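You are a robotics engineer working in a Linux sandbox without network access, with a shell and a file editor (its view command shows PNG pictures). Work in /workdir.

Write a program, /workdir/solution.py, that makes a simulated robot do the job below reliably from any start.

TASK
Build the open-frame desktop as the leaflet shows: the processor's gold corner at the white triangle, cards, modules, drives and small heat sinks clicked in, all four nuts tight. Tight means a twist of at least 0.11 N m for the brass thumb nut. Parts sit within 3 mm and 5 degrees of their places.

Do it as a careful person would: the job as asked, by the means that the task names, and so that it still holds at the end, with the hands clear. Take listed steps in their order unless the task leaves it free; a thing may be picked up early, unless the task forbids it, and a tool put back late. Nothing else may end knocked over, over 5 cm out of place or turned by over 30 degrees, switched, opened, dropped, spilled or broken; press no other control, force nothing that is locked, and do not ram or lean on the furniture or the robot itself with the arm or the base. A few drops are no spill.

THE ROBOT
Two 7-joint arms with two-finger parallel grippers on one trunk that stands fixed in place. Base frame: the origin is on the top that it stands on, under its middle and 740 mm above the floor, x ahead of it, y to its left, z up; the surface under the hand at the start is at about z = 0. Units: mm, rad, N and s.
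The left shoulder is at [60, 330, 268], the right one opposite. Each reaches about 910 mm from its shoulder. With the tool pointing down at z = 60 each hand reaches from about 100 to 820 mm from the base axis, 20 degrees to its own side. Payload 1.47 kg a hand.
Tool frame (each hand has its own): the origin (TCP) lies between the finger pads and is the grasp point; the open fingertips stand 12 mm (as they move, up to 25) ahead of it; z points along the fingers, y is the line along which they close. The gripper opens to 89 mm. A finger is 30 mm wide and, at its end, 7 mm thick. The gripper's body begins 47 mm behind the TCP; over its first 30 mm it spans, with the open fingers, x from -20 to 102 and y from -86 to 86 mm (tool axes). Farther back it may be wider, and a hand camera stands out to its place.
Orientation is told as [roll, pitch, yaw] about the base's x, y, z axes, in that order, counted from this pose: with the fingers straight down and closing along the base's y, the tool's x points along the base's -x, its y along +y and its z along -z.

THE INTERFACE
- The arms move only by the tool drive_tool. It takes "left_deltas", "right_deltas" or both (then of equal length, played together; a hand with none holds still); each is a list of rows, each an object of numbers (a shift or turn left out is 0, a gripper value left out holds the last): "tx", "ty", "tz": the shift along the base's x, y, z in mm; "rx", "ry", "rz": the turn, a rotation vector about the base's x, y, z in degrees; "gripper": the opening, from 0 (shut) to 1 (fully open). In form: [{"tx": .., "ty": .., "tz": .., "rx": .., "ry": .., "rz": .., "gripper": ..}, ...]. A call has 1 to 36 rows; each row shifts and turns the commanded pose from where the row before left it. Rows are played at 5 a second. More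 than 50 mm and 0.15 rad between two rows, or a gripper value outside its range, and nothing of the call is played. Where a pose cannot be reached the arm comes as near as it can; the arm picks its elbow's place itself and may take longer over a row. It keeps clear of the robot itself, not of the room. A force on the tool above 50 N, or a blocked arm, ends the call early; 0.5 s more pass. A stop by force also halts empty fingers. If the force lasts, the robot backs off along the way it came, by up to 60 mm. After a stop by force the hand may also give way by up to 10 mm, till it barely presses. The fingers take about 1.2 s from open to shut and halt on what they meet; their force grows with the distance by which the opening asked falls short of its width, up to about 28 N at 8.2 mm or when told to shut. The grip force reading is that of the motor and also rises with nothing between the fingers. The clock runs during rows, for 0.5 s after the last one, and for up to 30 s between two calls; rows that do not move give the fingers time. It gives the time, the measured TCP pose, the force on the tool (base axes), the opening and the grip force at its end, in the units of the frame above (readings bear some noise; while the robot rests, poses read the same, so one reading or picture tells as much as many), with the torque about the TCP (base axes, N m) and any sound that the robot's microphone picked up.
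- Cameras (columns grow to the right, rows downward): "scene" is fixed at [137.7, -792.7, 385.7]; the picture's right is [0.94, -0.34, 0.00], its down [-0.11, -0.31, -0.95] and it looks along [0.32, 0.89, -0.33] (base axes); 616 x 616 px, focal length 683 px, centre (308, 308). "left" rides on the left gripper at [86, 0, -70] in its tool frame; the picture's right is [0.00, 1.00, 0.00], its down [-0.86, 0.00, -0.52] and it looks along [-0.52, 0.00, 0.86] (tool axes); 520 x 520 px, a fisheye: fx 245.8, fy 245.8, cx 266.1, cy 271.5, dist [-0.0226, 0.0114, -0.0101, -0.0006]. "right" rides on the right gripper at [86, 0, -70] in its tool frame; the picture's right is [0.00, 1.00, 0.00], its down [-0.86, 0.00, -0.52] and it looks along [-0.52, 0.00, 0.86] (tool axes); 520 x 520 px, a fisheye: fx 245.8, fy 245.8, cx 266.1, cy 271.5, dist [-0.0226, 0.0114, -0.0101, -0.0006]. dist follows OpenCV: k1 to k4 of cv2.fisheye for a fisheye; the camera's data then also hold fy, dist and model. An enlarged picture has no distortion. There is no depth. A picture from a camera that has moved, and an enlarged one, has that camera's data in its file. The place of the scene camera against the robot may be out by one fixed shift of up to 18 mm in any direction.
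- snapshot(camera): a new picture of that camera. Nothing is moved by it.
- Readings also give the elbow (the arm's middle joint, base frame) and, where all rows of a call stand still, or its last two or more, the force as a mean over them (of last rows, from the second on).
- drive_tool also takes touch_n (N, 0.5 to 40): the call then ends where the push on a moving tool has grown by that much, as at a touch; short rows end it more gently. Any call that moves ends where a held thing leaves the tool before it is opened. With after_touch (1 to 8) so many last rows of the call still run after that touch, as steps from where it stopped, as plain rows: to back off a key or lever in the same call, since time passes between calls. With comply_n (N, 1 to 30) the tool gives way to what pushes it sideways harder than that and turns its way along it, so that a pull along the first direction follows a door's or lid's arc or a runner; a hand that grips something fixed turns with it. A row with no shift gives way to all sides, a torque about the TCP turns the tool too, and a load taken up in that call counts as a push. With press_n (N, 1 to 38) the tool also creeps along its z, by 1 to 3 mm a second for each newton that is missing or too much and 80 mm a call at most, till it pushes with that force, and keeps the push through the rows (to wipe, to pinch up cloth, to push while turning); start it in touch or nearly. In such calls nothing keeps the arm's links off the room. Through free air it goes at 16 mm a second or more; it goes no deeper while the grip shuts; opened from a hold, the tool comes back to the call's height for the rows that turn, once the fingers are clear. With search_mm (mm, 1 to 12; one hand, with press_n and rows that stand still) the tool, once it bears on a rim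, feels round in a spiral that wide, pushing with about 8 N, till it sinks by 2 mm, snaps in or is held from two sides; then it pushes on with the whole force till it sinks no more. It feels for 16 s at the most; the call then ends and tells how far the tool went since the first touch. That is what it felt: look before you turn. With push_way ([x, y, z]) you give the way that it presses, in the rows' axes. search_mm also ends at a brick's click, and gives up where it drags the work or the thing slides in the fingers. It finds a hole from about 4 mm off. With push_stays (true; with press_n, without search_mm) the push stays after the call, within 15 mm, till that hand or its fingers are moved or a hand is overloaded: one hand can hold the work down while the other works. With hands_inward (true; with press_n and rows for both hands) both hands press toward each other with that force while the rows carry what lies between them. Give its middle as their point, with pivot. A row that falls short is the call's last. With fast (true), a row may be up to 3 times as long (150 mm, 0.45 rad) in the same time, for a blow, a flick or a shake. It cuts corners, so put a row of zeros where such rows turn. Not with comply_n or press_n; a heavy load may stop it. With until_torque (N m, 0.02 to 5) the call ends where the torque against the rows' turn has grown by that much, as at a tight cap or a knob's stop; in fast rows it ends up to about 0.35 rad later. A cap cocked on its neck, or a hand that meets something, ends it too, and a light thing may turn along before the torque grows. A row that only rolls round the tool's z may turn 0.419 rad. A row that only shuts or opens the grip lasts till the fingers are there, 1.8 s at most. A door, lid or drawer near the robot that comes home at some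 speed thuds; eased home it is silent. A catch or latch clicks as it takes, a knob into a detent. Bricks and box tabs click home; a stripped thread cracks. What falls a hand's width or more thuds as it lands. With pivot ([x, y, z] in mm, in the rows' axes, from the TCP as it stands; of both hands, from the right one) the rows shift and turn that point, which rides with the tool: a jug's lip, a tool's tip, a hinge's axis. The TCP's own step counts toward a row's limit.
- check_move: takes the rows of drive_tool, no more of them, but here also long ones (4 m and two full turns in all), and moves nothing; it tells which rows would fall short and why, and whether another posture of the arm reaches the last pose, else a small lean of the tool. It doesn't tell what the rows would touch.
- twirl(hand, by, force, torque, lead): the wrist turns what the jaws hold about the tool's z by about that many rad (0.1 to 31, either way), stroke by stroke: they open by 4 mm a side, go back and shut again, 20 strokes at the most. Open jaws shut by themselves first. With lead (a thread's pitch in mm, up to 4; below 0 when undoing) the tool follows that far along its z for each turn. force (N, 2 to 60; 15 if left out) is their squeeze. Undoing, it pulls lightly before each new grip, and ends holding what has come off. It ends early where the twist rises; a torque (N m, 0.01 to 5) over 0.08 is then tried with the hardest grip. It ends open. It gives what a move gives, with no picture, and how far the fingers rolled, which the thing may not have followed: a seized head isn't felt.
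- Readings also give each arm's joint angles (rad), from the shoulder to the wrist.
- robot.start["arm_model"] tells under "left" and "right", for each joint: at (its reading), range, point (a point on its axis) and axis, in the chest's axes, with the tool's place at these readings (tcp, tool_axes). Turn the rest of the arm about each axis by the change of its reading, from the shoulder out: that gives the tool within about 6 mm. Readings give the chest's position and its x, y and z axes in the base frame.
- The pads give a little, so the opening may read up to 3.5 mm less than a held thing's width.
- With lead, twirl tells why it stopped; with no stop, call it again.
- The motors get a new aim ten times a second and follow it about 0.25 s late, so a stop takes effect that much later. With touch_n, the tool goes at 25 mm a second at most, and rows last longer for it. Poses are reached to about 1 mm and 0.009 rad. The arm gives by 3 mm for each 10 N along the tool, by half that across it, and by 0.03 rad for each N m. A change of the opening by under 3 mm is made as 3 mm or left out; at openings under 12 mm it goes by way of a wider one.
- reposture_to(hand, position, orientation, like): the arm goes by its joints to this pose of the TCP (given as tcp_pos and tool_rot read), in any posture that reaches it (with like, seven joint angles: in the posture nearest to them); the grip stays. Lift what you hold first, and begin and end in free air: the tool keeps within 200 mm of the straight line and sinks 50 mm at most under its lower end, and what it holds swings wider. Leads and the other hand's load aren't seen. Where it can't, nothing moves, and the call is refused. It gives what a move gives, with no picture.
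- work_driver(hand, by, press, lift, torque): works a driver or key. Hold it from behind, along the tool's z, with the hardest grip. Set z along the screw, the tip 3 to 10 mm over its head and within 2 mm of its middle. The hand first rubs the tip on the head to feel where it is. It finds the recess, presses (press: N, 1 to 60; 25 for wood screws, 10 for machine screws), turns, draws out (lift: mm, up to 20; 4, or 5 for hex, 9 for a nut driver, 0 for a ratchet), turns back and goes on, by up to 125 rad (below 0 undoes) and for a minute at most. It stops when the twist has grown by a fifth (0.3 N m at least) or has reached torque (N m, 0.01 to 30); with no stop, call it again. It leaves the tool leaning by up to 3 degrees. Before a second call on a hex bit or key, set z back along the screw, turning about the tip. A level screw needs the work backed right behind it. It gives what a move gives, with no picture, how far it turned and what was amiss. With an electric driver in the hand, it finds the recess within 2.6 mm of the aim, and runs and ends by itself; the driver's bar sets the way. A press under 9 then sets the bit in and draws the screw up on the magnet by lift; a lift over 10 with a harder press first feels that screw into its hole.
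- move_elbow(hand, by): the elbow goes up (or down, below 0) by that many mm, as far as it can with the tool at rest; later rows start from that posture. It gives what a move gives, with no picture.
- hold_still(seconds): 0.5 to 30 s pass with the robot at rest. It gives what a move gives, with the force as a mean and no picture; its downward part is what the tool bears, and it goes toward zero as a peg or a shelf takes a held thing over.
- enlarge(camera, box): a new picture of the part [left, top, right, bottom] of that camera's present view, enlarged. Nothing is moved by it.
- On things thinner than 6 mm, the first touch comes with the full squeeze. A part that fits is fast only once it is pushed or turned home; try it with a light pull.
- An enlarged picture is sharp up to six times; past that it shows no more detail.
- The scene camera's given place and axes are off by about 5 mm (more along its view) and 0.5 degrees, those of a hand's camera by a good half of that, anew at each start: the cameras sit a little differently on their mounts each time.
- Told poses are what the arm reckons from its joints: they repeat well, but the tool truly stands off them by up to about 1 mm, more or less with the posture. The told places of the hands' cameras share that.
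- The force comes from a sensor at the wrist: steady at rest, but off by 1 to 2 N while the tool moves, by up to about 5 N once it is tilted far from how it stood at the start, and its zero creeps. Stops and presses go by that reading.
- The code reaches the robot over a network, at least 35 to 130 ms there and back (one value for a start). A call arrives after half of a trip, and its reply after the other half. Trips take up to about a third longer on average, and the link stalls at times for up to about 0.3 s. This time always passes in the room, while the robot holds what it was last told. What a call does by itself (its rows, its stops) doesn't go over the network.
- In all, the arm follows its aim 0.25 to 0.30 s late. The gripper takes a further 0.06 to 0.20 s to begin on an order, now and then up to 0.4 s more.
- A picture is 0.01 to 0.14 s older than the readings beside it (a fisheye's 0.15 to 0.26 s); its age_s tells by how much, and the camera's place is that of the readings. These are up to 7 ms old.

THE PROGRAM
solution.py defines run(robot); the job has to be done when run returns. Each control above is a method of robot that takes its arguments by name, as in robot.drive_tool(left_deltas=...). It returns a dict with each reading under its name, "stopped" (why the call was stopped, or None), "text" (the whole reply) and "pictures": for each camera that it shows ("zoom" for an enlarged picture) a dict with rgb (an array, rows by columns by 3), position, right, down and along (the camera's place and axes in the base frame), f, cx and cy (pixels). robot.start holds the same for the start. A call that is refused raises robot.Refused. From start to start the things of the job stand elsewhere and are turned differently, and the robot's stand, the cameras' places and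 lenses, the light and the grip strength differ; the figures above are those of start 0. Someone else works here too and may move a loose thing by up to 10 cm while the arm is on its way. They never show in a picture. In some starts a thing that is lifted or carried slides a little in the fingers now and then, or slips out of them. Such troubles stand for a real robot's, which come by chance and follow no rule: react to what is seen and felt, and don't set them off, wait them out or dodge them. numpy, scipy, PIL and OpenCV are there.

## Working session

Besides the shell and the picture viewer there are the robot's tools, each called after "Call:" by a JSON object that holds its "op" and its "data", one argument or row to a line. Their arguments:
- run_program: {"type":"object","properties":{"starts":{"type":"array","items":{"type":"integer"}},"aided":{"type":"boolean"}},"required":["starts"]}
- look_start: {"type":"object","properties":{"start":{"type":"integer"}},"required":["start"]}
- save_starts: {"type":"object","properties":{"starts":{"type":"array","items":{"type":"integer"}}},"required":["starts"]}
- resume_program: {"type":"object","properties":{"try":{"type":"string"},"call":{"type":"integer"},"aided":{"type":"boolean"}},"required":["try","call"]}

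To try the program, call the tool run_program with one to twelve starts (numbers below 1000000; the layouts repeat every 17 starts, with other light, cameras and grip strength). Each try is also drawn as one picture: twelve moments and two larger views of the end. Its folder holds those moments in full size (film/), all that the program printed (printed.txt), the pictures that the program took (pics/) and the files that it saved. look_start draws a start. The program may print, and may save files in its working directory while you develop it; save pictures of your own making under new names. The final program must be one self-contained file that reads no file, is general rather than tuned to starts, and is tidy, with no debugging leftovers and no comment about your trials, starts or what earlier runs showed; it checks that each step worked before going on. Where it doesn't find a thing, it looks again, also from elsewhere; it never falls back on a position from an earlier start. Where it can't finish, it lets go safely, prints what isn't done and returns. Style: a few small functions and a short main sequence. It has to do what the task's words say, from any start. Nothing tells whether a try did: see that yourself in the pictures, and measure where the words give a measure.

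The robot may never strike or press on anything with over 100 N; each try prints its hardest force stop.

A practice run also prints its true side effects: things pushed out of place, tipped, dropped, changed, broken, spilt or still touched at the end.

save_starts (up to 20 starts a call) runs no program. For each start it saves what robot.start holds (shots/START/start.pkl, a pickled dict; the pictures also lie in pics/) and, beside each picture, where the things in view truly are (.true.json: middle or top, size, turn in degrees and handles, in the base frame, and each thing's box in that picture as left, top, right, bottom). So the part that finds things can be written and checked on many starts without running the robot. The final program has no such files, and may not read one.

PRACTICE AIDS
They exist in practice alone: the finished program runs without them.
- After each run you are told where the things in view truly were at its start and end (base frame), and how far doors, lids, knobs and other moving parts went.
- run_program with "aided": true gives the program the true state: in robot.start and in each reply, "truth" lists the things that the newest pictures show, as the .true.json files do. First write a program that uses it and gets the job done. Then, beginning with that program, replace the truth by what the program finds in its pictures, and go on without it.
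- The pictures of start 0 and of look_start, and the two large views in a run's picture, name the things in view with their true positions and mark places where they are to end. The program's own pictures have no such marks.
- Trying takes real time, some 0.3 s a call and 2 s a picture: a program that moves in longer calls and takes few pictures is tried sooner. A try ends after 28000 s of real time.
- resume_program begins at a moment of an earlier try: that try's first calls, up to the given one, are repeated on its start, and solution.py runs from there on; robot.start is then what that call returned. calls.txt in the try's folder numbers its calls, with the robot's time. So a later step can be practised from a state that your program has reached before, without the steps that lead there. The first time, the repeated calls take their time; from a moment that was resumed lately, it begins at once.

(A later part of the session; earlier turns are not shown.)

```bash
cd /workdir && ls && wc -l src/*.py && cat src/a_geometry.py src/b_shapes.py
```

```text
G.pkl
G_COOLER.pkl
G_DRIVE.pkl
G_FAN.pkl
G_FLASH.pkl
G_GRAPHICS.pkl
G_MEMORY.pkl
G_NETWORK.pkl
G_POWER.pkl
G_PROCESSOR.pkl
G_REGULATOR_SINK.pkl
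__pycache__
ba.py
ba0.0.pkl
ba0.5.pkl
build.py
core.py
data
dev.py
dev.txt
devlog.py
exp.py
exp_all.py
kin0.py
lg.py
lib0.py
mounts.pkl
o1.txt
o2.txt
off.py
ov.py
pics
runs
shots
solution.py
src
start0
t.py
t1.py
t2.py
t3.py
t4.py
t5.py
t6.py
t7.py
tab.py
util.py
v
  139 src/a_geometry.py
  104 src/b_shapes.py
  331 src/c_vision.py
  109 src/d_arm.py
  156 src/e_robot.py
   99 src/f_models.py
  143 src/g_parts.py
   50 src/h_bench.py
  111 src/i_find.py
   94 src/j_plan.py
  121 src/k_work.py
 1457 total
"""Builds the open-frame desktop with two arms, their hand cameras and a box model of every part.

Units are mm, rad and N. Poses are 4 x 4 matrices, often stacked; "a_in_b" is the pose of a in the axes of b.
"""
import contextlib
import copy
import itertools
from dataclasses import dataclass, field
from functools import cached_property, lru_cache

import cv2
import numpy as np
from scipy.spatial import ConvexHull
from scipy.spatial.transform import Rotation

RNG = np.random.default_rng(0)
X, Y, Z = np.eye(3)
DEG = np.pi / 180


class Trouble(Exception):
    """A step that did not work."""


# ---------------------------------------------------------------- geometry

def unit(v):
    return v / np.maximum(np.linalg.norm(v, axis=-1, keepdims=True), 1e-9)


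def pose(shift=(0, 0, 0), turn=(0, 0, 0)):
    """Pose from a shift and a rotation vector."""
    shift, turn = np.broadcast_arrays(np.asarray(shift, float), np.asarray(turn, float))
    out = np.zeros(shift.shape[:-1] + (4, 4))
    out[..., :3, :3] = Rotation.from_rotvec(turn.reshape(-1, 3).copy()).as_matrix().reshape(shift.shape + (3,))
    out[..., :3, 3], out[..., 3, 3] = shift, 1
    return out


def pose_of_axes(origin, x, y, z):
    return np.vstack([np.column_stack([x, y, z, origin]), [0, 0, 0, 1]]).astype(float)


def inv(poses):
    return np.linalg.inv(poses)


def turn_of(poses):
    return Rotation.from_matrix(poses[..., :3, :3].reshape(-1, 3, 3)).as_rotvec().reshape(poses.shape[:-2] + (3,))


def turned(poses, vectors):
    return vectors @ np.swapaxes(poses[..., :3, :3], -1, -2)


def placed(poses, points):
    return turned(poses, points) + (poses[..., None, :3, 3] if np.ndim(points) > 1 else poses[..., :3, 3])


def nudged(poses, steps):
    """Poses shifted along and turned about the outer axes, each about its own origin."""
    out = pose(turn=steps[..., 3:]) @ poses
    out[..., :3, 3] = poses[..., :3, 3] + steps[..., :3]
    return out


def step_between(start, goal):
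    """The step by which nudged takes start to goal."""
    return np.concatenate([goal[..., :3, 3] - start[..., :3, 3], turn_of(goal @ inv(start))], -1)


def raised(poses, height):
    return pose(height * Z) @ poses


def backed(tools, distance):
    return tools @ pose(-distance * Z)


@dataclass
class Boxes:
    """Rounded boxes: the poses of their middles (..., n, 4, 4), half sizes (n, 3) and rounding radii (n)."""
    poses: np.ndarray
    half: np.ndarray
    radius: np.ndarray

    @staticmethod
    def of(rows):
        """From rows of x0, x1, y0, y1, z0, z1 and, if wanted, a radius that is added all round."""
        rows = np.array([tuple(row) + (0,) * (7 - len(row)) for row in rows], float).reshape(-1, 7)
        low, high = rows[:, 0:6:2], rows[:, 1:6:2]
        return Boxes(pose((low + high) / 2), np.abs(high - low) / 2, rows[:, 6])

    def at(self, poses):
        return Boxes(poses[..., None, :, :] @ self.poses, self.half, self.radius)

    def __add__(self, other):
        stack = np.broadcast_shapes(self.poses.shape[:-3], other.poses.shape[:-3])
        poses = [np.broadcast_to(b.poses, stack + b.poses.shape[-3:]) for b in (self, other)]
        return Boxes(np.concatenate(poses, -3), np.vstack([self.half, other.half]), np.r_[self.radius, other.radius])

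    def __getitem__(self, which):
        return Boxes(self.poses[..., which, :, :], self.half[which], self.radius[which])

    def extent(self):
        return np.einsum("...nij,nj->...ni", np.abs(self.poses[..., :3, :3]), self.half) + self.radius[:, None]

    def clearance(self, other, limit=30.0):
        """The least gap to the other boxes, up to limit, for each set in the stack; below 0 they overlap."""
        stack = np.broadcast_shapes(self.poses.shape[:-3], other.poses.shape[:-3])
        count = int(np.prod(stack))
        a, b, a_extent, b_extent = (np.broadcast_to(v, stack + v.shape[-n:]).reshape((count,) + v.shape[-n:]) for v, n in
                                    ((self.poses, 3), (other.poses, 3), (self.extent() + limit, 2), (other.extent(), 2)))
        (a_low, a_high), (b_low, b_high) = ((p[..., :3, 3] - e, p[..., :3, 3] + e) for p, e in ((a, a_extent), (b, b_extent)))
        gaps = np.full(count, float(limit))
        for first in range(0, count if len(self.half) else 0, 200):
            some = slice(first, first + 200)
            s, j = np.nonzero(((b_low[some] < a_high[some].max(1)[:, None]) & (b_high[some] > a_low[some].min(1)[:, None])).all(2))
            s += first
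            pairs, i = np.nonzero(((b_low[s, j, None] < a_high[s]) & (b_high[s, j, None] > a_low[s])).all(2))
            s, j = s[pairs], j[pairs]
            np.minimum.at(gaps, s, box_gap(a[s, i], self.half[i], b[s, j], other.half[j]) - self.radius[i] - other.radius[j])
        return gaps.reshape(stack)


def box_gap(a, a_half, b, b_half):
    """The widest gap between paired boxes along their separating axes."""
    b_axes = np.swapaxes(b[:, :3, :3], 1, 2) @ a[:, :3, :3]
    offset = np.einsum("ni,nij->nj", b[:, :3, 3] - a[:, :3, 3], a[:, :3, :3])
    a_axes = np.broadcast_to(np.eye(3), b_axes.shape)
    near_b = offset
    for _ in range(2):
        near_a = np.clip(near_b, -a_half, a_half)
        along_b = np.clip(np.einsum("nij,nj->ni", b_axes, near_a - offset), -b_half, b_half)
        near_b = offset + np.einsum("ni,nij->nj", along_b, b_axes)
    crossed = np.cross(a_axes[:, :, None], b_axes[:, None]).reshape(-1, 9, 3)
    axes = unit(np.concatenate([a_axes, b_axes, crossed, (near_b - near_a)[:, None]], 1) + 1e-7)
    reach = np.abs(axes) @ a_half[..., None] + np.abs(axes @ np.swapaxes(b_axes, 1, 2)) @ b_half[..., None]
    return (np.abs(axes @ offset[..., None]) - reach)[..., 0].max(1, initial=-np.inf)
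# ---------------------------------------------------------------- shapes

# Colours as they show beside the table's blue: red, green, blue, then how far hue and brightness may differ.
COLOURS = {"table": (105, 135, 165, 0.07, 0.35), "grey": (150, 160, 165, 0.08, 0.35), "black": (32, 36, 44, 0.11, 0.45),
           "white": (215, 220, 220, 0.09, 0.3), "dark": (50, 56, 66, 0.09, 0.5), "green": (32, 105, 58, 0.17, 0.45),
           "gold": (190, 160, 55, 0.2, 0.5), "brass": (140, 110, 25, 0.2, 0.5), "yellow": (145, 130, 30, 0.2, 0.5),
           "red": (160, 30, 26, 0.25, 0.5), "blue": (25, 80, 185, 0.2, 0.5), "orange": (235, 140, 50, 0.16, 0.4),
           "teal": (45, 175, 180, 0.18, 0.4), "purple": (140, 75, 195, 0.16, 0.4), "metal": (110, 120, 125, 0.6, 1.0),
           "ochre": (118, 102, 42, 0.26, 0.55)}
PALETTE = np.array(list(COLOURS.values()))


def prism(colour, outline, low, high, axis=2):
    """A convex outline drawn out along an axis: its colour and its two rings of corners."""
    return colour, np.array([np.roll(np.c_[outline, np.full(len(outline), h)], axis + 1, 1) for h in (low, high)], float)


def box(colour, x0, x1, y0, y1, z0, z1):
    return prism(colour, [(x0, y0), (x1, y0), (x1, y1), (x0, y1)], z0, z1)


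def block(colour, x, y, x_size, y_size, z0, z1):
    return box(colour, x - x_size / 2, x + x_size / 2, y - y_size / 2, y + y_size / 2, z0, z1)


def rod(colour, u, v, radius, low, high, axis=2):
    angles = np.arange(16) * np.pi / 8
    return prism(colour, 1.01 * radius * np.c_[np.cos(angles), np.sin(angles)] + (u, v), low, high, axis)


def moved(solids, place):
    return [(colour, placed(place, rings)) for colour, rings in solids]


def bounds(solids):
    """Boxes round the solids, but for mere markings."""
    return Boxes.of(np.c_[rings.min((0, 1)), rings.max((0, 1))].ravel() for _, rings in solids
                    if np.ptp(rings, axis=(0, 1)).min() > 0.6)


class Shape:
    """Convex solids, with points spread over their edges and faces."""

    def __init__(self, solids):
        self.solids = solids
        self.corners = np.vstack([rings.reshape(-1, 3) for _, rings in solids])
        self.low, self.high = self.corners.min(0), self.corners.max(0)
        self.middle, self.radius = (self.low + self.high) / 2, np.linalg.norm(self.high - self.low) / 2
        self.faces, self.first_faces, colours = [], [], []
        for colour, (low, high) in solids:
            self.first_faces.append(len(self.faces))
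            self.faces += [low, high] + list(np.stack([low, np.roll(low, 1, 0), np.roll(high, 1, 0), high], 1))
            colours += [list(COLOURS).index(colour)] * (len(low) + 2)
        self.colours = np.array(colours)
        self.owners = np.searchsorted(self.first_faces, np.arange(len(colours)), "right") - 1
        normals = unit(np.array([np.cross(face[1] - face[0], face[2] - face[0]) for face in self.faces]))
        middles = np.array([face.mean(0) for face in self.faces])
        outward = middles - np.array([rings.mean((0, 1)) for _, rings in solids])[self.owners]
        self.normals = normals * np.sign((normals * outward).sum(1))[:, None]
        self.offsets = (self.normals * middles).sum(1)

    def depth_inside(self, points):
        return -np.maximum.reduceat(points @ self.normals.T - self.offsets, self.first_faces, 1).min(1)

    @cached_property
    def edges(self):
        """Points on the edges, and the edges' directions."""
        ends = np.concatenate([np.stack(pair, 1) for _, (low, high) in self.solids for pair in
                               ((low, np.roll(low, 1, 0)), (high, np.roll(high, 1, 0)), (low, high))])
        shares = np.concatenate([np.repeat((1, 1, 4 / max(4, len(low))), len(low)) for _, (low, _) in self.solids])
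        lengths = np.linalg.norm(ends[:, 1] - ends[:, 0], axis=1) * shares
        marks = np.arange(0.3, lengths.sum(), max(np.sqrt(self.radius) / 6, lengths.sum() / 6000))
        which = np.searchsorted(np.cumsum(lengths), marks)
        along = unit(ends[which, 1] - ends[which, 0])
        points = ends[which, 1] - along * ((np.cumsum(lengths)[which] - marks) / shares[which])[:, None]
        free = self.depth_inside(points) < 0.02
        return points[free], along[free]

    @cached_property
    def skin(self):
        """Points spread evenly over the open surface, and the faces that they lie on."""
        fans = [(k, face[0], face[i], face[i + 1]) for k, face in enumerate(self.faces) for i in range(1, len(face) - 1)]
        faces, a, b, c = (np.array(column) for column in zip(*fans))
        areas = np.linalg.norm(np.cross(b - a, c - a), axis=1)
        which = RNG.choice(len(fans), 2500, p=areas / areas.sum())
        points = (RNG.dirichlet((1, 1, 1), len(which))[..., None] * np.stack([a, b, c], 1)[which]).sum(1)
        free = np.all([self.depth_inside(points + lift * self.normals[faces[which]]) < 0 for lift in (0.3, 2.5)], 0)
        return points[free], faces[which][free]

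    def cast(self, origin, rays):
        """How far rays from the origin go till they meet the shape, and the faces that they meet."""
        depths, faces = np.full(len(rays), np.inf), np.zeros(len(rays), int)
        slabs = (np.array([self.low, self.high])[:, None] - origin) / (rays + 1e-12)
        near = np.flatnonzero(slabs.min(0).max(1) <= slabs.max(0).min(1) + 0.01)
        if len(near):
            rates = self.normals.astype(np.float32) @ rays[near].T.astype(np.float32) + np.float32(1e-12)
            steps = (self.offsets - self.normals @ origin).astype(np.float32)[:, None] / rates
            entries = np.where(rates < 0, steps, np.float32(-1))
            entry = np.maximum.reduceat(entries, self.first_faces)
            leave = np.minimum.reduceat(np.where(rates > 0, steps, np.float32(1e9)), self.first_faces)
            entry[(entry > leave) | (entry < 0)] = np.inf
            depths[near] = entry.min(0)
            faces[near] = ((entries == entry.min(0)) & (self.owners[:, None] == entry.argmin(0))).argmax(0)
        return depths, faces
```

```bash
cd /workdir && cat src/c_vision.py
```

```text
# ---------------------------------------------------------------- pictures

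CAMERA_IN_TOOL = pose((86, 0, -70), -31.1 * DEG * Y) @ pose(turn=np.pi / 2 * Z)
STEPS = np.arange(-14, 15)  # where a picture is read across an expected edge


def pixels_of(lens, points):
    """Where points, given in a camera's axes, show in its picture."""
    if "dist" in lens:
        off_axis = np.linalg.norm(points[..., :2], axis=-1, keepdims=True)
        angle = np.arctan2(off_axis, points[..., 2:])
        flat = unit(points[..., :2]) * angle * np.polyval(np.r_[lens["dist"][::-1], 1], angle ** 2)
    else:
        flat = points[..., :2] / np.maximum(points[..., 2:], 1e-3)
    return flat * lens["f"] + [lens["cx"] - 0.5, lens["cy"] - 0.5]


def tones(rgb):
    """Two measures of hue and one of brightness."""
    red, green, blue = np.moveaxis(np.log(np.maximum(rgb, 0) + 18), -1, 0)
    return np.stack([red - green, blue - green, (red + green + blue) / 3], -1)


def likeness(rgb, colours):
    """How like the palette's colours the given ones are, from 0 to 1."""
    offset = (tones(rgb) - tones(PALETTE[:, :3])[colours]) / PALETTE[:, [3, 3, 4]][colours]
    return np.exp(-(offset ** 2).sum(-1) / 2)


class View:
    """A picture with the pose of its camera and the things that ride with it."""

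    def __init__(self, picture, mount=None, gains=np.ones(3), riders=()):
        self.rgb, self.mount, self.riders = picture["rgb"], np.eye(4) if mount is None else mount, list(riders)
        self.lens = {key: picture[key] for key in ("f", "cx", "cy", "dist") if key in picture}
        told = pose_of_axes(*(picture[key] for key in ("position", "right", "down", "along")))
        self.told = pose(told[:3, 3], turn_of(told))
        self.gains = self.balanced(gains)

    def balanced(self, gains):
        """The gains of red, green and blue that bring the table, where it shows, to its colour."""
        rows = int(np.clip(self.lens["cy"] + 0.3 * self.lens["f"], 100, len(self.rgb)))
        small = cv2.resize(self.rgb[:rows], (52, 52), interpolation=cv2.INTER_AREA).reshape(-1, 3).astype(float)
        small = small[(small.min(1) > 25) & (small.max(1) < 250)]
        for slack in (0.14, 0.1, 0.07):
            offset = (tones(small * gains) - tones(PALETTE[0, :3]))[:, :2]
            table = small[np.linalg.norm(offset, axis=1) < slack]
            if len(table) > 150:
                gains = PALETTE[0, :3] / np.median(table[table[:, 1] >= np.median(table[:, 1])], 0)
        return gains

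    @property
    def camera(self):
        return self.told @ self.mount

    def pixels(self, points):
        return pixels_of(self.lens, placed(inv(self.camera), points))

    def shows(self, points, border=3):
        pixels = self.pixels(points)
        return ((pixels > border) & (pixels < len(self.rgb) - 1 - border)).all(-1)

    def rays(self, pixels):
        flat = (pixels - [self.lens["cx"] - 0.5, self.lens["cy"] - 0.5]) / self.lens["f"]
        if "dist" in self.lens:
            angles = np.linspace(0, 1.5, 100)
            bent = angles * np.polyval(np.r_[self.lens["dist"][::-1], 1], angles ** 2)
            flat = unit(flat) * np.tan(np.interp(np.linalg.norm(flat, axis=1, keepdims=True), bent, angles))
        return turned(self.camera, unit(np.c_[flat, np.ones(len(flat))]))

    def colours(self, pixels, blur=0.7):
        """The balanced colours at a table of pixels."""
        image = cv2.GaussianBlur(self.rgb.astype(np.float32), (0, 0), blur)
        pixels = pixels.astype(np.float32)
        return cv2.remap(image, pixels[..., 0], pixels[..., 1], cv2.INTER_LINEAR, borderMode=cv2.BORDER_REPLICATE) * self.gains

    def hits(self, rays, things):
        """The depth, colour and normal of what the rays meet first among (shape, pose) pairs."""
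        depths, colours, normals = np.full(len(rays), 1e4), np.full(len(rays), -1), np.zeros((len(rays), 3))
        for shape, place in list(things) + self.riders:
            depth, faces = shape.cast(placed(inv(place), self.camera[:3, 3]), rays @ place[:3, :3])
            nearer = depth < depths
            depths[nearer], colours[nearer] = depth[nearer], shape.colours[faces[nearer]]
            normals[nearer] = turned(place, shape.normals[faces[nearer]])
        return depths, colours, normals

    def sees(self, points, things):
        seen = self.shows(points)
        sight = points[seen] - self.camera[:3, 3]
        seen[seen] = self.hits(unit(sight), things)[0] > np.linalg.norm(sight, axis=1) - 0.3
        return seen


@dataclass
class Trace:
    """Points on the edges that a view should show, and the edges that its picture has across each of them."""
    points: np.ndarray
    across: np.ndarray  # in pixels per step
    weights: np.ndarray
    places: np.ndarray  # in steps
    strengths: np.ndarray


def trace(view, shape, place, others, grain, limit):
    """Reads the picture across the shape's edges, in steps of about grain mm."""
    things = [(shape, place)] + others
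    points, along = placed(place, shape.edges[0]), turned(place, shape.edges[1])
    chosen = RNG.permutation(np.flatnonzero(view.shows(points)))[:3 * limit]
    chosen = chosen[view.sees(points[chosen], things)]
    points, along = points[chosen], along[chosen]
    pixels = view.pixels(points)
    tangents = view.pixels(points + 0.01 * along) - pixels
    scale = view.lens["f"] / np.linalg.norm(placed(place, shape.middle) - view.camera[:3, 3])
    weights = np.minimum(1, np.linalg.norm(tangents, axis=1) * 100 / scale)
    tangents = unit(tangents)
    across = tangents[:, ::-1] * [1, -1]
    (depth_a, colour_a, normal_a), (depth_b, colour_b, normal_b) = (
        view.hits(view.rays(pixels + side * across), things) for side in (-0.8, 0.8))
    crease, jump = (normal_a * normal_b).sum(1) < 0.8, np.abs(depth_a - depth_b) > 4
    weights *= np.where(colour_a != colour_b, 1, 0.4 * (crease | jump))
    kept = np.flatnonzero(weights > 0.1)[:limit]
    if len(kept) == 0:
        return None
    step = max(0.6, grain * scale)
    line = pixels[kept, None] + step * STEPS[:, None] * across[kept, None]
    rgb = view.colours(np.vstack([line + 1.5 * step * k * tangents[kept, None] for k in (-1, 0, 1)]), 0.8 * step)
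    rgb = rgb.reshape(3, len(kept), -1, 3).mean(0)
    slope = np.linalg.norm(np.gradient(rgb, axis=1), axis=2)
    before, here, after = slope[:, 1:-3], slope[:, 2:-2], slope[:, 3:-1]
    places = STEPS[2:-2] + np.clip((after - before) / (2 * np.maximum(2 * here - before - after, 1e-6)), -0.5, 0.5)
    contrast = np.linalg.norm(rgb[:, 4:] - rgb[:, :-4], axis=2) / (25 + (rgb[:, 4:] + rgb[:, :-4]).mean(2) / 2)
    strengths = (here >= before) * (here > after) * contrast ** 2 / (contrast ** 2 + 0.2 ** 2)
    for colour, side in ((colour_a[kept, None], rgb[:, :-4]), (colour_b[kept, None], rgb[:, 4:])):
        strengths *= np.where(colour < 0, 1, 0.45 + 0.55 * likeness(side, colour) ** 0.25)
    return Trace(points[kept], across[kept] / step, weights[kept], places, strengths)


def align(rates, traces, offset, tries):
    """The change, in standard deviations, that lays the traces' points on edges; and the share that then lies on one."""
    weights, places, strengths = (np.concatenate([getattr(t, key) for t in traces]) for key in ("weights", "places", "strengths"))
    change = np.zeros(rates.shape[1])
    nearness = strengths @ np.exp(-np.subtract.outer(STEPS[2:-2], STEPS) ** 2 / 3) / (1 + strengths.sum(1, keepdims=True) / 8)
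    reach = np.minimum(1, 5 / np.sqrt((rates ** 2).mean(0) + 1e-9))
    for width in (1, 0.5, 0.3, 0.15) if tries else ():
        changes = change + width * reach * RNG.normal(size=(tries, len(change))) * (np.arange(tries) > 0)[:, None]
        steps = np.clip(np.rint(changes @ rates.T), STEPS[0], STEPS[-1]).astype(int) - STEPS[0]
        scores = nearness[np.arange(len(weights)), steps] @ weights / weights.sum()
        change = changes[np.argmax(scores - 0.002 * ((changes + offset) ** 2).sum(1))]
    for width in (2, 1.6, 1.3, 1.1, 1, 1, 1, 1):
        pull = strengths * np.exp(-((places - (rates @ change)[:, None]) / width) ** 2 / 2)
        trust = weights * pull.sum(1) / (pull.sum(1) + 0.25) * min(1, 100 / weights.sum())
        aims = (pull * places).sum(1) / (pull.sum(1) + 1e-9)
        change = np.linalg.solve(rates.T * trust @ rates + np.eye(len(change)), rates.T @ (trust * aims) - offset)
    return change, weights @ np.minimum(1, 1.6 * pull.sum(1)) / weights.sum()


def colour_match(shape, place, views, others):
    """The share of the shape's visible surface that has its colour in the views."""
    points, faces = (values[:500] for values in shape.skin)
    points, match, total = placed(place, points), 0, 1e-9
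    for view in views:
        seen = view.sees(points, [(shape, place)] + others)
        if seen.any():
            facing = np.abs((turned(place, shape.normals[faces[seen]]) * unit(points[seen] - view.camera[:3, 3])).sum(1))
            match += facing @ likeness(view.colours(view.pixels(points[seen])[None])[0], shape.colours[faces[seen]]) ** 0.25
            total += facing.sum()
    return match / total


def fit(shape, guess, views, spread, others=(), axes=np.eye(4), mount_spread=np.zeros(6), finest=0.0):
    """Lays the shape's edges on those in the views. Gives its pose and how well it fits, from 0 to 1.

    spread tells how far the guess may be out, along and about the given axes. Each view may be a little out too;
    with a mount_spread the mount that the views share is corrected in place.
    """
    others, basis = list(others), np.kron(np.eye(2), axes[:3, :3]) * spread
    centred, mount = guess @ pose(shape.middle), views[0].mount.copy()
    slack = 0.0015 if len(views) > 1 else 0
    views = [copy.copy(view) for view in views]
    told = [view.told for view in views]

    def arranged(state):
        if np.any(mount_spread):
            views[0].mount[:] = mount @ nudged(np.eye(4), state[6:12] * mount_spread)
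        for view, was, slip in zip(views, told, state[12:].reshape(-1, 2)):
            view.told = was @ pose(turn=np.r_[slip * slack, 0])
        return nudged(centred, basis @ state[:6]) @ pose(-shape.middle)

    state, support = np.zeros(12 + 2 * len(views)), 0
    grain = (np.max(spread[:3]) + np.max(spread[3:]) * shape.radius / 2 + np.max(mount_spread)) / 6
    pixel = min(np.linalg.norm(centred[:3, 3] - view.camera[:3, 3]) / view.lens["f"] for view in views)
    finest = max(finest, 0.6 * pixel, 0.12)
    grains = np.geomspace(max(grain, finest), finest, 2 + int(np.log2(max(grain / finest, 1))))
    for grain in grains:
        place, traces, rates = arranged(state), [], []
        for k, view in enumerate(views):
            found = trace(view, shape, place, others, grain, 250 if grain > finest else 700)
            if found is not None:
                local = placed(inv(view.camera), found.points)
                slopes = np.stack([pixels_of(view.lens, local + 0.01 * axis) - pixels_of(view.lens, local) for axis in np.eye(3)], 1)
                slopes = 100 * (slopes * found.across[:, None]).sum(2)
                outer, of_camera = turned(view.camera, slopes), -np.c_[slopes, np.cross(local, slopes)]
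                rate = np.zeros((len(local), len(state)))
                rate[:, :6] = np.c_[outer, np.cross(found.points - placed(place, shape.middle), outer)] @ basis
                rate[:, 6:12], rate[:, 12 + 2 * k:14 + 2 * k] = of_camera * mount_spread, of_camera[:, 3:5] * slack
                traces.append(found)
                rates.append(rate)
        if sum(found.weights.sum() for found in traces) < 8:
            return guess, 0.0
        change, support = align(np.vstack(rates), traces, state, 300 if grain > finest else 0)
        state += change
    place = arranged(state)
    return place, support * colour_match(shape, place, views, others)


def clue_maps(view, shape, known):
    """Half-size maps of how much each pixel speaks for each of the shape's colours and, last, for an edge."""
    rgb = cv2.pyrDown(view.rgb).astype(np.float32) * view.gains
    maps = np.zeros((len(PALETTE) + 1,) + rgb.shape[:2], np.float32)
    for colour in set(shape.colours):
        like = likeness(rgb, colour) ** 0.5
        maps[colour] = np.clip(np.log((like + 0.02) / (like.mean() + 0.05)), -1.5, 1.5)
    slope = np.linalg.norm(np.concatenate(np.gradient(np.log(rgb + 40), axis=(0, 1)), 2), axis=2)
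    edges = slope ** 2 / (slope ** 2 + 0.15 ** 2)
    maps[-1] = cv2.GaussianBlur(edges, (0, 0), 1) - 0.5 * cv2.GaussianBlur(edges, (0, 0), 6)
    grid = np.stack(np.meshgrid(*[np.arange(2.5, len(view.rgb), 6)] * 2), -1)
    taken = (view.hits(view.rays(grid.reshape(-1, 2)), known)[1] >= 0).reshape(grid.shape[:2])
    taken = cv2.resize(taken.astype(np.uint8), rgb.shape[:2])
    taken[[0, -1]] = taken[:, [0, -1]] = 1
    maps[:, taken > 0] = 0
    return maps


def clue_points(shape, rest):
    """Points on the faces and then on the edges that show from above in a rest, and the faces of the former."""
    def open_above(points):
        above = placed(inv(rest), 1e4 * Z)
        return shape.cast(above, unit(points - above))[0] > np.linalg.norm(points - above, axis=1) - 1

    (points, faces), edges = shape.skin, RNG.permutation(shape.edges[0])[:400]
    odds = open_above(points + 2 * shape.normals[faces]) * (0.25 + turned(rest, shape.normals[faces])[:, 2].clip(0))
    odds /= np.sqrt(np.bincount(shape.colours[faces], odds) + 1)[shape.colours[faces]]
    shown = RNG.choice(len(faces), 110, p=odds / odds.sum())
    return np.vstack([points[shown], edges[open_above(edges)][:60]]).astype(np.float32), faces[shown]


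def clue_scores(shape, points, faces, places, views, maps):
    """A quick, rough measure of how well the shape fits the views at each of many places."""
    layers = np.r_[shape.colours[faces], np.full(len(points) - len(faces), -1)]
    scores, counts = np.zeros(len(places)), np.zeros(len(places))
    for view, layer_maps in zip(views, maps):
        shown = view.shows(placed(places, shape.middle), 20)
        in_camera = (inv(view.camera) @ places[shown]).astype(np.float32)
        pixels = np.clip(pixels_of(view.lens, placed(in_camera, points)) / 2 + 0.5, 0, layer_maps.shape[1] - 1).astype(int)
        clues = layer_maps[layers, pixels[..., 1], pixels[..., 0]]
        sight = np.einsum("nji,nj->ni", in_camera[:, :3, :3], unit(in_camera[:, :3, 3]))
        facing = np.maximum(0, -sight @ shape.normals[faces].T)
        scores[shown] += (clues[:, :len(faces)] * facing).sum(1) / (facing.sum(1) + 3) + 3 * clues[:, len(faces):].mean(1)
        counts += shown
    return scores / (counts + 0.1)


def likely_spots(shape, faces, views, maps, height, around, radius, count):
    """Many spots near around, most of them where the views show the shape's colours and edges."""
    shares = np.r_[np.bincount(shape.colours[faces], minlength=len(PALETTE)) / len(faces), 2]
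    spots = np.c_[RNG.uniform(-radius, radius, (5 * count, 2)) + around[:2], np.full(5 * count, height)]
    odds = np.full(len(spots), 1e-6)
    for view, layer_maps in zip(views, maps):
        size = 1 + shape.radius * view.lens["f"] / view.camera[2, 3] / 6
        likely = cv2.GaussianBlur(np.maximum(np.tensordot(shares, np.maximum(layer_maps, -0.3), 1), 0), (0, 0), size)
        shown = view.shows(spots)
        columns, rows = (view.pixels(spots[shown]) / 2).astype(int).T
        odds[shown] = np.maximum(odds[shown], likely[rows, columns] ** 2)
    return spots[RNG.choice(len(spots), count, p=odds / odds.sum()), :2]


def hunt(shape, rests, views, around, radius, known=(), under=(), lean=0.0, floors=(0, 0), spin=np.pi):
    """Searches the table near around for a shape that lies in one of its rests. Gives (pose, quality) pairs, the best first.

    known things hide what lies behind them, and the shape may lie on those under it, with its lowest corner between floors.
    """
    maps, hopes = [clue_maps(view, shape, known) for view in views], []
    hull, count = shape.corners[ConvexHull(shape.corners).vertices], int(np.clip(100 * radius, 6000, 24000))
    for rest in rests:
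        points, faces = clue_points(shape, rest)
        middle = points.mean(0)

        def places_of(states):
            places = pose(states[:, :3], states[:, 3:] * [1, 1, 0]) @ pose(turn=states[:, 3:] * Z) @ rest
            places[:, 2, 3] = np.clip(states[:, 2], *floors) - turned(places, hull - middle)[..., 2].min(1)
            return places @ pose(-middle)

        height = np.mean(floors) - turned(rest, hull - middle)[:, 2].min()
        states = np.c_[likely_spots(shape, faces, views, maps, height, around, radius, count),
                       RNG.uniform((floors[0], -lean / 2, -lean / 2, -spin), (floors[1], lean / 2, lean / 2, spin), (count, 4))]
        jitter = np.array([shape.radius / 8, shape.radius / 8, np.ptp(floors) / 2, lean / 2, lean / 2, spin / 16])
        for keep in (80, 50, 30, 20, 12, 8, 5):
            scores = clue_scores(shape, points, faces, places_of(states), views, maps)
            best = []
            while len(best) < keep and scores.max() > -99:
                best.append((scores.max(), states[scores.argmax()]))
                apart = states - best[-1][1]
                scores[(np.hypot(*apart.T[:2]) < shape.radius / 3) & (np.cos(apart[:, 5]) > 0.85)] = -99
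            states = np.repeat([state for _, state in best], 50, 0)
            states += jitter * RNG.normal(size=states.shape) * RNG.random((len(states), 1)) * (np.arange(len(states)) % 50 > 0)[:, None]
            jitter *= 0.75
        hopes += [(score, places_of(state[None])[0]) for score, state in best]
    hopes.sort(key=lambda hope: -hope[0])
    spread = np.array([2.5, 2.5, 0.3 + np.ptp(floors) / 4, 0.003 + lean / 3, 0.003 + lean / 3, 0.06])
    fits = [fit(shape, place, showing(views, placed(place, shape.middle)), spread, list(known) + list(under), finest=0.35)
            for score, place in hopes[:6] if score > 0.5 * hopes[0][0]]
    return sorted(fits, key=lambda found: -found[1]) or [(hopes[0][1], 0.0)]


def showing(views, point):
    """The few views that show a point best."""
    ranked = sorted(views, key=lambda view: np.abs(view.pixels(point) - len(view.rgb) / 2).max())
    return ranked[:1] + [view for view in ranked[1:3] if view.shows(point, 20)]


def table_edge(views, axis, start):
    """How far beyond start the table's blue reaches along the base's x or y."""
    along, across = np.meshgrid(np.arange(start, 860.0), np.arange(250, 680, 5) if axis else np.arange(-350, 650, 8))
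    points = np.stack([across, along, 0 * along] if axis else [along, across, 0 * along], -1)
    blue = np.zeros(along.shape, bool)
    for view in views:
        rgb = view.colours(view.pixels(points))
        blue |= view.shows(points) & (likeness(rgb * 135 / (rgb[..., 1:2] + 1), 0) > 0.1) & (rgb[..., 2] > 50)
    share = np.convolve(blue.mean(0), np.ones(5) / 5, "same")
    drop = share[:-45] - np.lib.stride_tricks.sliding_window_view(share[6:], 40).max(1)
    return along[0, np.argmax(drop) + 3]
```

```bash
cd /workdir && cat src/d_arm.py src/e_robot.py
```

```text
# ---------------------------------------------------------------- the arms

OPEN = 89.0
TOOL_DOWN = pose(turn=np.pi * Y)
# The right arm's links when it stands straight up, from its foot: the joint that carries each, and its box.
LINKS = [(0, (0, 0, 0, 0, -50, 270, 50)), (0, (-20, 20, -20, 20, -35, -30, 44)), (1, (-15, 15, -15, 85, 253, 283, 38)),
         (2, (-20, 20, 85, 95, 243, 392, 28)), (2, (-10, 10, -10, 85, 355, 390, 32)), (3, (0, 0, 0, 10, 400, 520, 44)),
         (3, (25, 70, -85, 45, 540, 578, 32)), (4, (-40, 45, -85, -80, 575, 665, 32)),
         (4, (-37, -13, -80, 12, 645, 665, 32)), (4, (-25, -25, 0, 0, 660, 770, 44)),
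         (5, (-43, -7, -65, -50, 815, 922, 24)), (6, (-110, -13, -35, 33, 892, 915, 30)),
         (6, (-101, -101, 0, 0, 895, 985, 41)), (6, (-70, -70, 0, 0, 930, 940, 40))]
PALM = [(-5, 5, -33, 33, -100, -67, 20), (-7, 7, -22, 22, -125, -110, 30), (-58, -28, -18, 18, -131, -84),
        (0, 0, -20, 20, -165, -160, 38), (74, 102, -13, 13, -100, -62), (35, 80, -4, 4, -130, -90)]
TRUNK = [(0, 0, 0, 0, 0, 80, 48), (-110, 35, -15, 15, 110, 135, 15), (-70, -70, 0, 0, 100, 700, 30)]


def fingertip(gap):
    """How far the fingertips stand ahead of the TCP."""
    return np.sqrt(55 ** 2 - (gap / 2 - 9) ** 2) - 30


def finger_rows(gap):
    y, tip = gap / 2, fingertip(gap)
    rows = [(-15, 15, y, y + 7, tip - 40, tip), (-9, 9, y + 7, y + 14, tip - 45, tip - 11),
            (-15, 15, min(y + 3, 14), y + 18, -60, tip - 54), (-15, 15, y + 3, y + 18, tip - 54, tip - 40),
            (-10, 10, y + 14, y + 33, tip - 72, tip - 50), (-8, 8, y + 25, y + 52 - gap / 9, -95, tip - 62)]
    return [(x0, x1, side * y0, side * y1, z0, z1) for x0, x1, y0, y1, z0, z1 in rows for side in (1, -1)]


def hand_boxes(gap, slack=0.0):
    """The room that the hand takes up as each finger opens by slack."""
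    ends = np.array([finger_rows(gap), finger_rows(min(gap + 2 * slack, OPEN))]).reshape(2, -1, 3, 2)
    return Boxes.of(list(np.stack([ends.min((0, 3)), ends.max((0, 3))], -1).reshape(-1, 6)) + PALM)


@lru_cache(maxsize=8)
def hand_shape(gap):
    """The parts of the hand that its own camera sees."""
    return Shape([box("dark", *row) for row in finger_rows(gap)[:10] + [(-28, 28, -55, 55, -130, -45)]])


def downward(position, yaw):
    return pose(position, np.multiply.outer(yaw, Z)) @ TOOL_DOWN


class Kinematics:
    """One arm's joints and links, for stacks of joint angles."""

    def __init__(self, start, side):
        model = start["arm_model"][side]
        chest = pose_of_axes(start["chest position"], *start["chest axes"])
        self.limits = np.array(model["range"]).T
        self.points, self.axes = placed(chest, np.array(model["point"])), turned(chest, unit(np.array(model["axis"])))
        self.zero, self.tcp = np.array(model["at"]), chest @ pose_of_axes(model["tcp"], *model["tool_axes"])
        self.foot = self.points[0] * [1, 1, 0]
        self.carriers = [joint for joint, _ in LINKS]
        self.links = Boxes.of(row for _, row in LINKS)
        self.links.poses[:, 1, 3] *= self.axes[0, 2].round()
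        self.links = self.links.at(pose(self.foot))
        self.links.poses = inv(self.frames(np.zeros(7))[self.carriers]) @ self.links.poses

    def frames(self, joints):
        """How the foot and each of the seven links have moved."""
        moves = pose(turn=(joints - self.zero)[..., None] * self.axes)
        moves[..., :3, 3] = self.points - np.einsum("...nij,nj->...ni", moves[..., :3, :3], self.points)
        frames = [np.broadcast_to(np.eye(4), moves.shape[:-3] + (4, 4))]
        for joint in range(7):
            frames.append(frames[-1] @ moves[..., joint, :, :])
        return np.stack(frames, -3)

    def tool(self, joints):
        return self.frames(joints)[..., 7, :, :] @ self.tcp

    def link_boxes(self, joints):
        return Boxes(self.frames(joints)[..., self.carriers, :, :] @ self.links.poses, self.links.half, self.links.radius)

    def solve(self, tools, joints, swivel=None, rounds=25):
        """Joint angles for the tool poses, from a first guess, and whether they reach them."""
        joints = np.array(np.broadcast_to(joints, tools.shape[:-2] + (7,)))
        weights = np.r_[np.full(3, 1 / 300), 1, 1, 1]
        for turn in range(rounds + 1):
            frames = self.frames(joints)
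            tool = frames[..., 7, :, :] @ self.tcp
            error = step_between(tool, tools) * weights
            if turn == rounds:
                break
            axes = np.einsum("...nij,nj->...ni", frames[..., :7, :3, :3], self.axes)
            points = np.einsum("...nij,nj->...ni", frames[..., :7, :3, :3], self.points) + frames[..., :7, :3, 3]
            rates = np.concatenate([np.cross(axes, tool[..., None, :3, 3] - points), axes], -1) * weights
            inverse = rates @ inv(np.swapaxes(rates, -1, -2) @ rates + 2e-4 * np.eye(6))
            wish = np.zeros_like(joints)
            if swivel is not None and turn < rounds - 4:
                wish[..., 2] = 0.7 * (swivel - joints[..., 2])
            step = wish + (inverse @ (error[..., None] - np.swapaxes(rates, -1, -2) @ wish[..., None]))[..., 0]
            joints = joints + step / np.maximum(1, np.abs(step[..., :6]).max(-1, keepdims=True) / 0.5)
            joints[..., :6] = np.clip(joints[..., :6], self.limits[0, :6] + 0.06, self.limits[1, :6] - 0.06)
        if swivel is not None:
            joints[..., 6] = (joints[..., 6] + np.pi) % (2 * np.pi) - np.pi
        inside = (np.abs(joints[..., 6]) < self.limits[1, 6] - 0.1) & (joints[..., 3] > 0.4)
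        return joints, inside & (np.abs(error).max(-1) < 1e-3)

    def guess(self, tools, swivel, twist):
        """A first guess of the joint angles, with the elbow up."""
        wrist = backed(tools, 240)[..., :3, 3] - self.foot
        bearing = np.arctan2(wrist[..., 1], wrist[..., 0]) * self.axes[0, 2]
        joints = np.tile([0, 0, swivel, 1.9, twist, 1.2, 0], bearing.shape + (1,))
        joints[..., 0] = bearing - swivel
        joints[..., 6] = turn_of(inv(self.tool(joints)) @ tools)[..., 2] * (self.axes[6] @ self.tcp[:3, 2]).round()
        return joints
POSTURES = [(0, 0), (0.6, 0), (-0.6, 0), (0, 1.5), (0, -1.5), (1.1, 0), (-1.1, 0)]  # elbow swivel, wrist twist
NO_BOXES = Boxes.of([])


def strain(joints):
    """How awkward postures are."""
    return (np.abs(joints[..., 2]) + np.abs(joints[..., 4]) + np.abs(joints[..., 6]) / 2) / 4 + 0.15 / np.abs(joints[..., 5])


class Arm(Kinematics):
    """One arm: its readings, its hand camera and its moves."""

    def __init__(self, robot, side):
        super().__init__(robot.start, side)
        self.robot, self.side = robot, side
        self.other, self.held, self.clicks = None, None, 0
        self.read(robot.start)
        self.aim = self.place
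        self.parked = np.array([0 if side == "left" else -0.5, -1, 0, 2.5, 0, 1.64, 0])
        self.mount, self.gains = np.eye(4), np.ones(3)  # the camera's true pose in its told one, and its white balance
        self.first_view = self.view_of(robot.start["pictures"][side])

    def read(self, reply):
        self.joints, self.gap = np.array(reply[self.side + "_joint angles"]), reply[self.side + "_finger_gap"]
        turn = Rotation.from_euler("xyz", reply[self.side + "_tool_rot"]).as_rotvec()
        self.place = pose(reply[self.side + "_tcp_pos"], turn) @ TOOL_DOWN
        self.force = np.array(reply[self.side + "_contact_force"])

    def call(self, control, **arguments):
        try:
            reply = getattr(self.robot, control)(**arguments)
        except self.robot.Refused as refusal:
            raise Trouble(f"{control} was refused: {refusal}") from None
        self.read(reply)
        self.other.read(reply)
        self.clicks += "snap" in reply.get("heard", "")
        if reply["stopped"] or "comply_n" in arguments or control == "twirl":
            self.aim = self.place
        return reply

    def hand(self):
        """The hand and what it holds, in the tool's axes."""
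        return hand_boxes(self.gap) + (self.held.body.at(self.held.local) if self.held else NO_BOXES)

    def boxes(self, joints):
        return self.link_boxes(joints) + hand_boxes(self.gap).at(self.tool(joints))

    def room_for(self, joints, hand, scene):
        """The clearance of the arm, and of a hand on it, from the scene and from the arm itself."""
        links, hand = self.link_boxes(joints), hand.at(self.tool(joints))
        upper, fore = links[:5], links[10:]
        return np.minimum.reduce([links[2:].clearance(scene) - 8, hand.clearance(scene),
                                  (hand + fore).clearance(upper) - 8, hand.clearance(links[5:10]) - 8])

    def postures(self, stops, hand, scene, margin):
        """For each of many ways, a posture at its first stop from which the tool gets to the others; and whether there is one."""
        joints, found = np.zeros((len(stops[0]), 7)), np.zeros(len(stops[0]), bool)
        for swivel, twist in POSTURES:
            left = np.flatnonzero(~found)
            for k, tools in enumerate(stops):
                if len(left) and k == 0:
                    bent, reached = self.solve(tools[left], self.guess(tools[left], swivel, twist), swivel)
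                    joints[left] = bent
                elif len(left):
                    bent, reached = self.solve(tools[left], joints[left], rounds=8)
                if len(left):
                    left = left[reached][self.room_for(bent[reached], NO_BOXES if k else hand, scene) >= (0 if k else margin)]
            found[left] = True
        return joints, found

    def route(self, goal, scene):
        """Postures by way of which the arm gets to the goal without touching anything."""
        hand, ends = self.hand(), np.array([self.joints, goal])
        margin = min(20, self.room_for(ends, hand, scene).min() - 1.5)

        def free(a, b):
            steps = np.linspace(a, b, 2 + int(np.abs(b - a).max() / 0.04))
            return self.room_for(steps, hand, scene).min() >= margin

        def detours(end, spread):
            shifts = np.array([(0, 0, 0), (0, 0, 50), (0, 0, 110), (0, 0, 190)] * 3, float)
            shifts[4:] += RNG.normal(0, spread, (8, 3))
            vias, reached = self.solve(pose(shifts) @ self.tool(end), end, rounds=10)
            return [end] + [via for via in vias[1:][reached[1:]] if free(end, via)]

        if free(*ends):
            return [goal]
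        for spread in (40, 80, 120, 120):
            pairs = itertools.product(detours(ends[0], spread), detours(ends[1], spread))
            for a, b in sorted(pairs, key=lambda vias: np.abs(np.diff([ends[0], *vias, goal], axis=0)).sum())[1:50]:
                if free(a, b):
                    return [via for via in (a, b) if np.abs(via - ends).max(1).min() > 1e-6] + [goal]
        raise Trouble(f"there is no free way for the {self.side} arm")

    def travel(self, goal, scene):
        if np.abs(goal - self.joints).max() < 0.01:
            return
        for joints in self.route(goal, scene):
            tool = self.tool(joints)
            turn = Rotation.from_matrix((tool @ inv(TOOL_DOWN))[:3, :3]).as_euler("xyz")
            reply = self.call("reposture_to", hand=self.side, position=tool[:3, 3].tolist(),
                              orientation=turn.tolist(), like=joints.tolist())
            if reply["stopped"]:
                raise Trouble(reply["stopped"])
            self.aim = tool

    def drive(self, rows, **options):
        return self.call("drive_tool", **{self.side + "_deltas": rows}, **options)

    def slide(self, goal, speed=150, **options):
        """Takes the tool along a straight line. Tells whether it got there."""
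        step = step_between(self.aim, goal)
        count = int(np.clip(np.ceil(max(np.linalg.norm(step[:3]) * 5 / speed, np.linalg.norm(step[3:]) / 0.12)), 1, 36))
        row = dict(zip(("tx", "ty", "tz", "rx", "ry", "rz"), (np.r_[step[:3], step[3:] / DEG] / count).tolist()))
        self.aim = goal
        return not self.drive([row] * count, **options)["stopped"]

    def push(self, force, depth):
        """Lowers the hand slowly, giving way to the sides, till it pushes with the force. Tells whether something clicked."""
        clicks = self.clicks
        self.slide(raised(self.aim, -depth), speed=8, touch_n=force, comply_n=2)
        return self.clicks > clicks

    def open_to(self, gap):
        self.drive([{"gripper": float(np.clip(gap / OPEN, 0, 1))}])

    def view_of(self, picture):
        view = View(picture, self.mount, self.gains, [(hand_shape(round(self.gap)), self.place)])
        self.gains = view.gains
        return view

    def look_at(self, points, widest=170):
        """An enlarged picture that holds the points."""
        self.call("hold_still", seconds=0.5)
        pixels = pixels_of(self.first_view.lens, placed(inv(self.place @ CAMERA_IN_TOOL @ self.mount), points)).clip(60, 460)
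        middle, half = (pixels.max(0) + pixels.min(0)) / 2, np.clip(np.ptp(pixels, axis=0).max() / 2, 42, widest)
        box = np.r_[middle - half, middle + half].clip(20, 500)
        return self.view_of(self.robot.enlarge(camera=self.side, box=box.tolist())["pictures"]["zoom"])

    def viewpoint(self, target, distance, scene, unlike=(), heading=None):
        """A posture from which the camera sees the target from above, if possible from a new side."""
        count = 160
        lean, bearing = 40 * DEG * RNG.random(count), 2 * np.pi * RNG.random(count)
        sights = pose(turn=lean[:, None] * np.c_[np.cos(bearing), np.sin(bearing), np.zeros(count)])
        yaw = 2 * np.pi * RNG.random(count) if heading is None else heading + RNG.normal(0, 0.2, count)
        cameras = pose(target) @ sights @ backed(downward(np.zeros(3), yaw), distance) @ pose(turn=np.pi / 2 * Z)
        tools = cameras @ pose(turn=-16 * DEG * X) @ inv(CAMERA_IN_TOOL)
        joints, found = self.postures([tools], self.hand(), scene, 20)
        ray = Boxes.of([(0, 0, 0, 0, 60, distance - 130, 12)]).at(cameras)
        found &= np.minimum(ray.clearance(scene), ray.clearance(self.link_boxes(joints)) - 15) > 0
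        cost = 2 * lean + 0.3 * np.abs(joints - self.joints).max(1) + np.abs(joints[:, 2]) / 2
        for view in unlike:
            cost += 4 * np.maximum(0, 0.55 - np.arccos(unit(target - view.camera[:3, 3]) @ cameras[:, :3, 2].T * 0.9999))
        if not found.any():
            raise Trouble(f"the {self.side} camera has no view of {np.round(target)}")
        return joints[np.argmin(np.where(found, cost, np.inf))]
```

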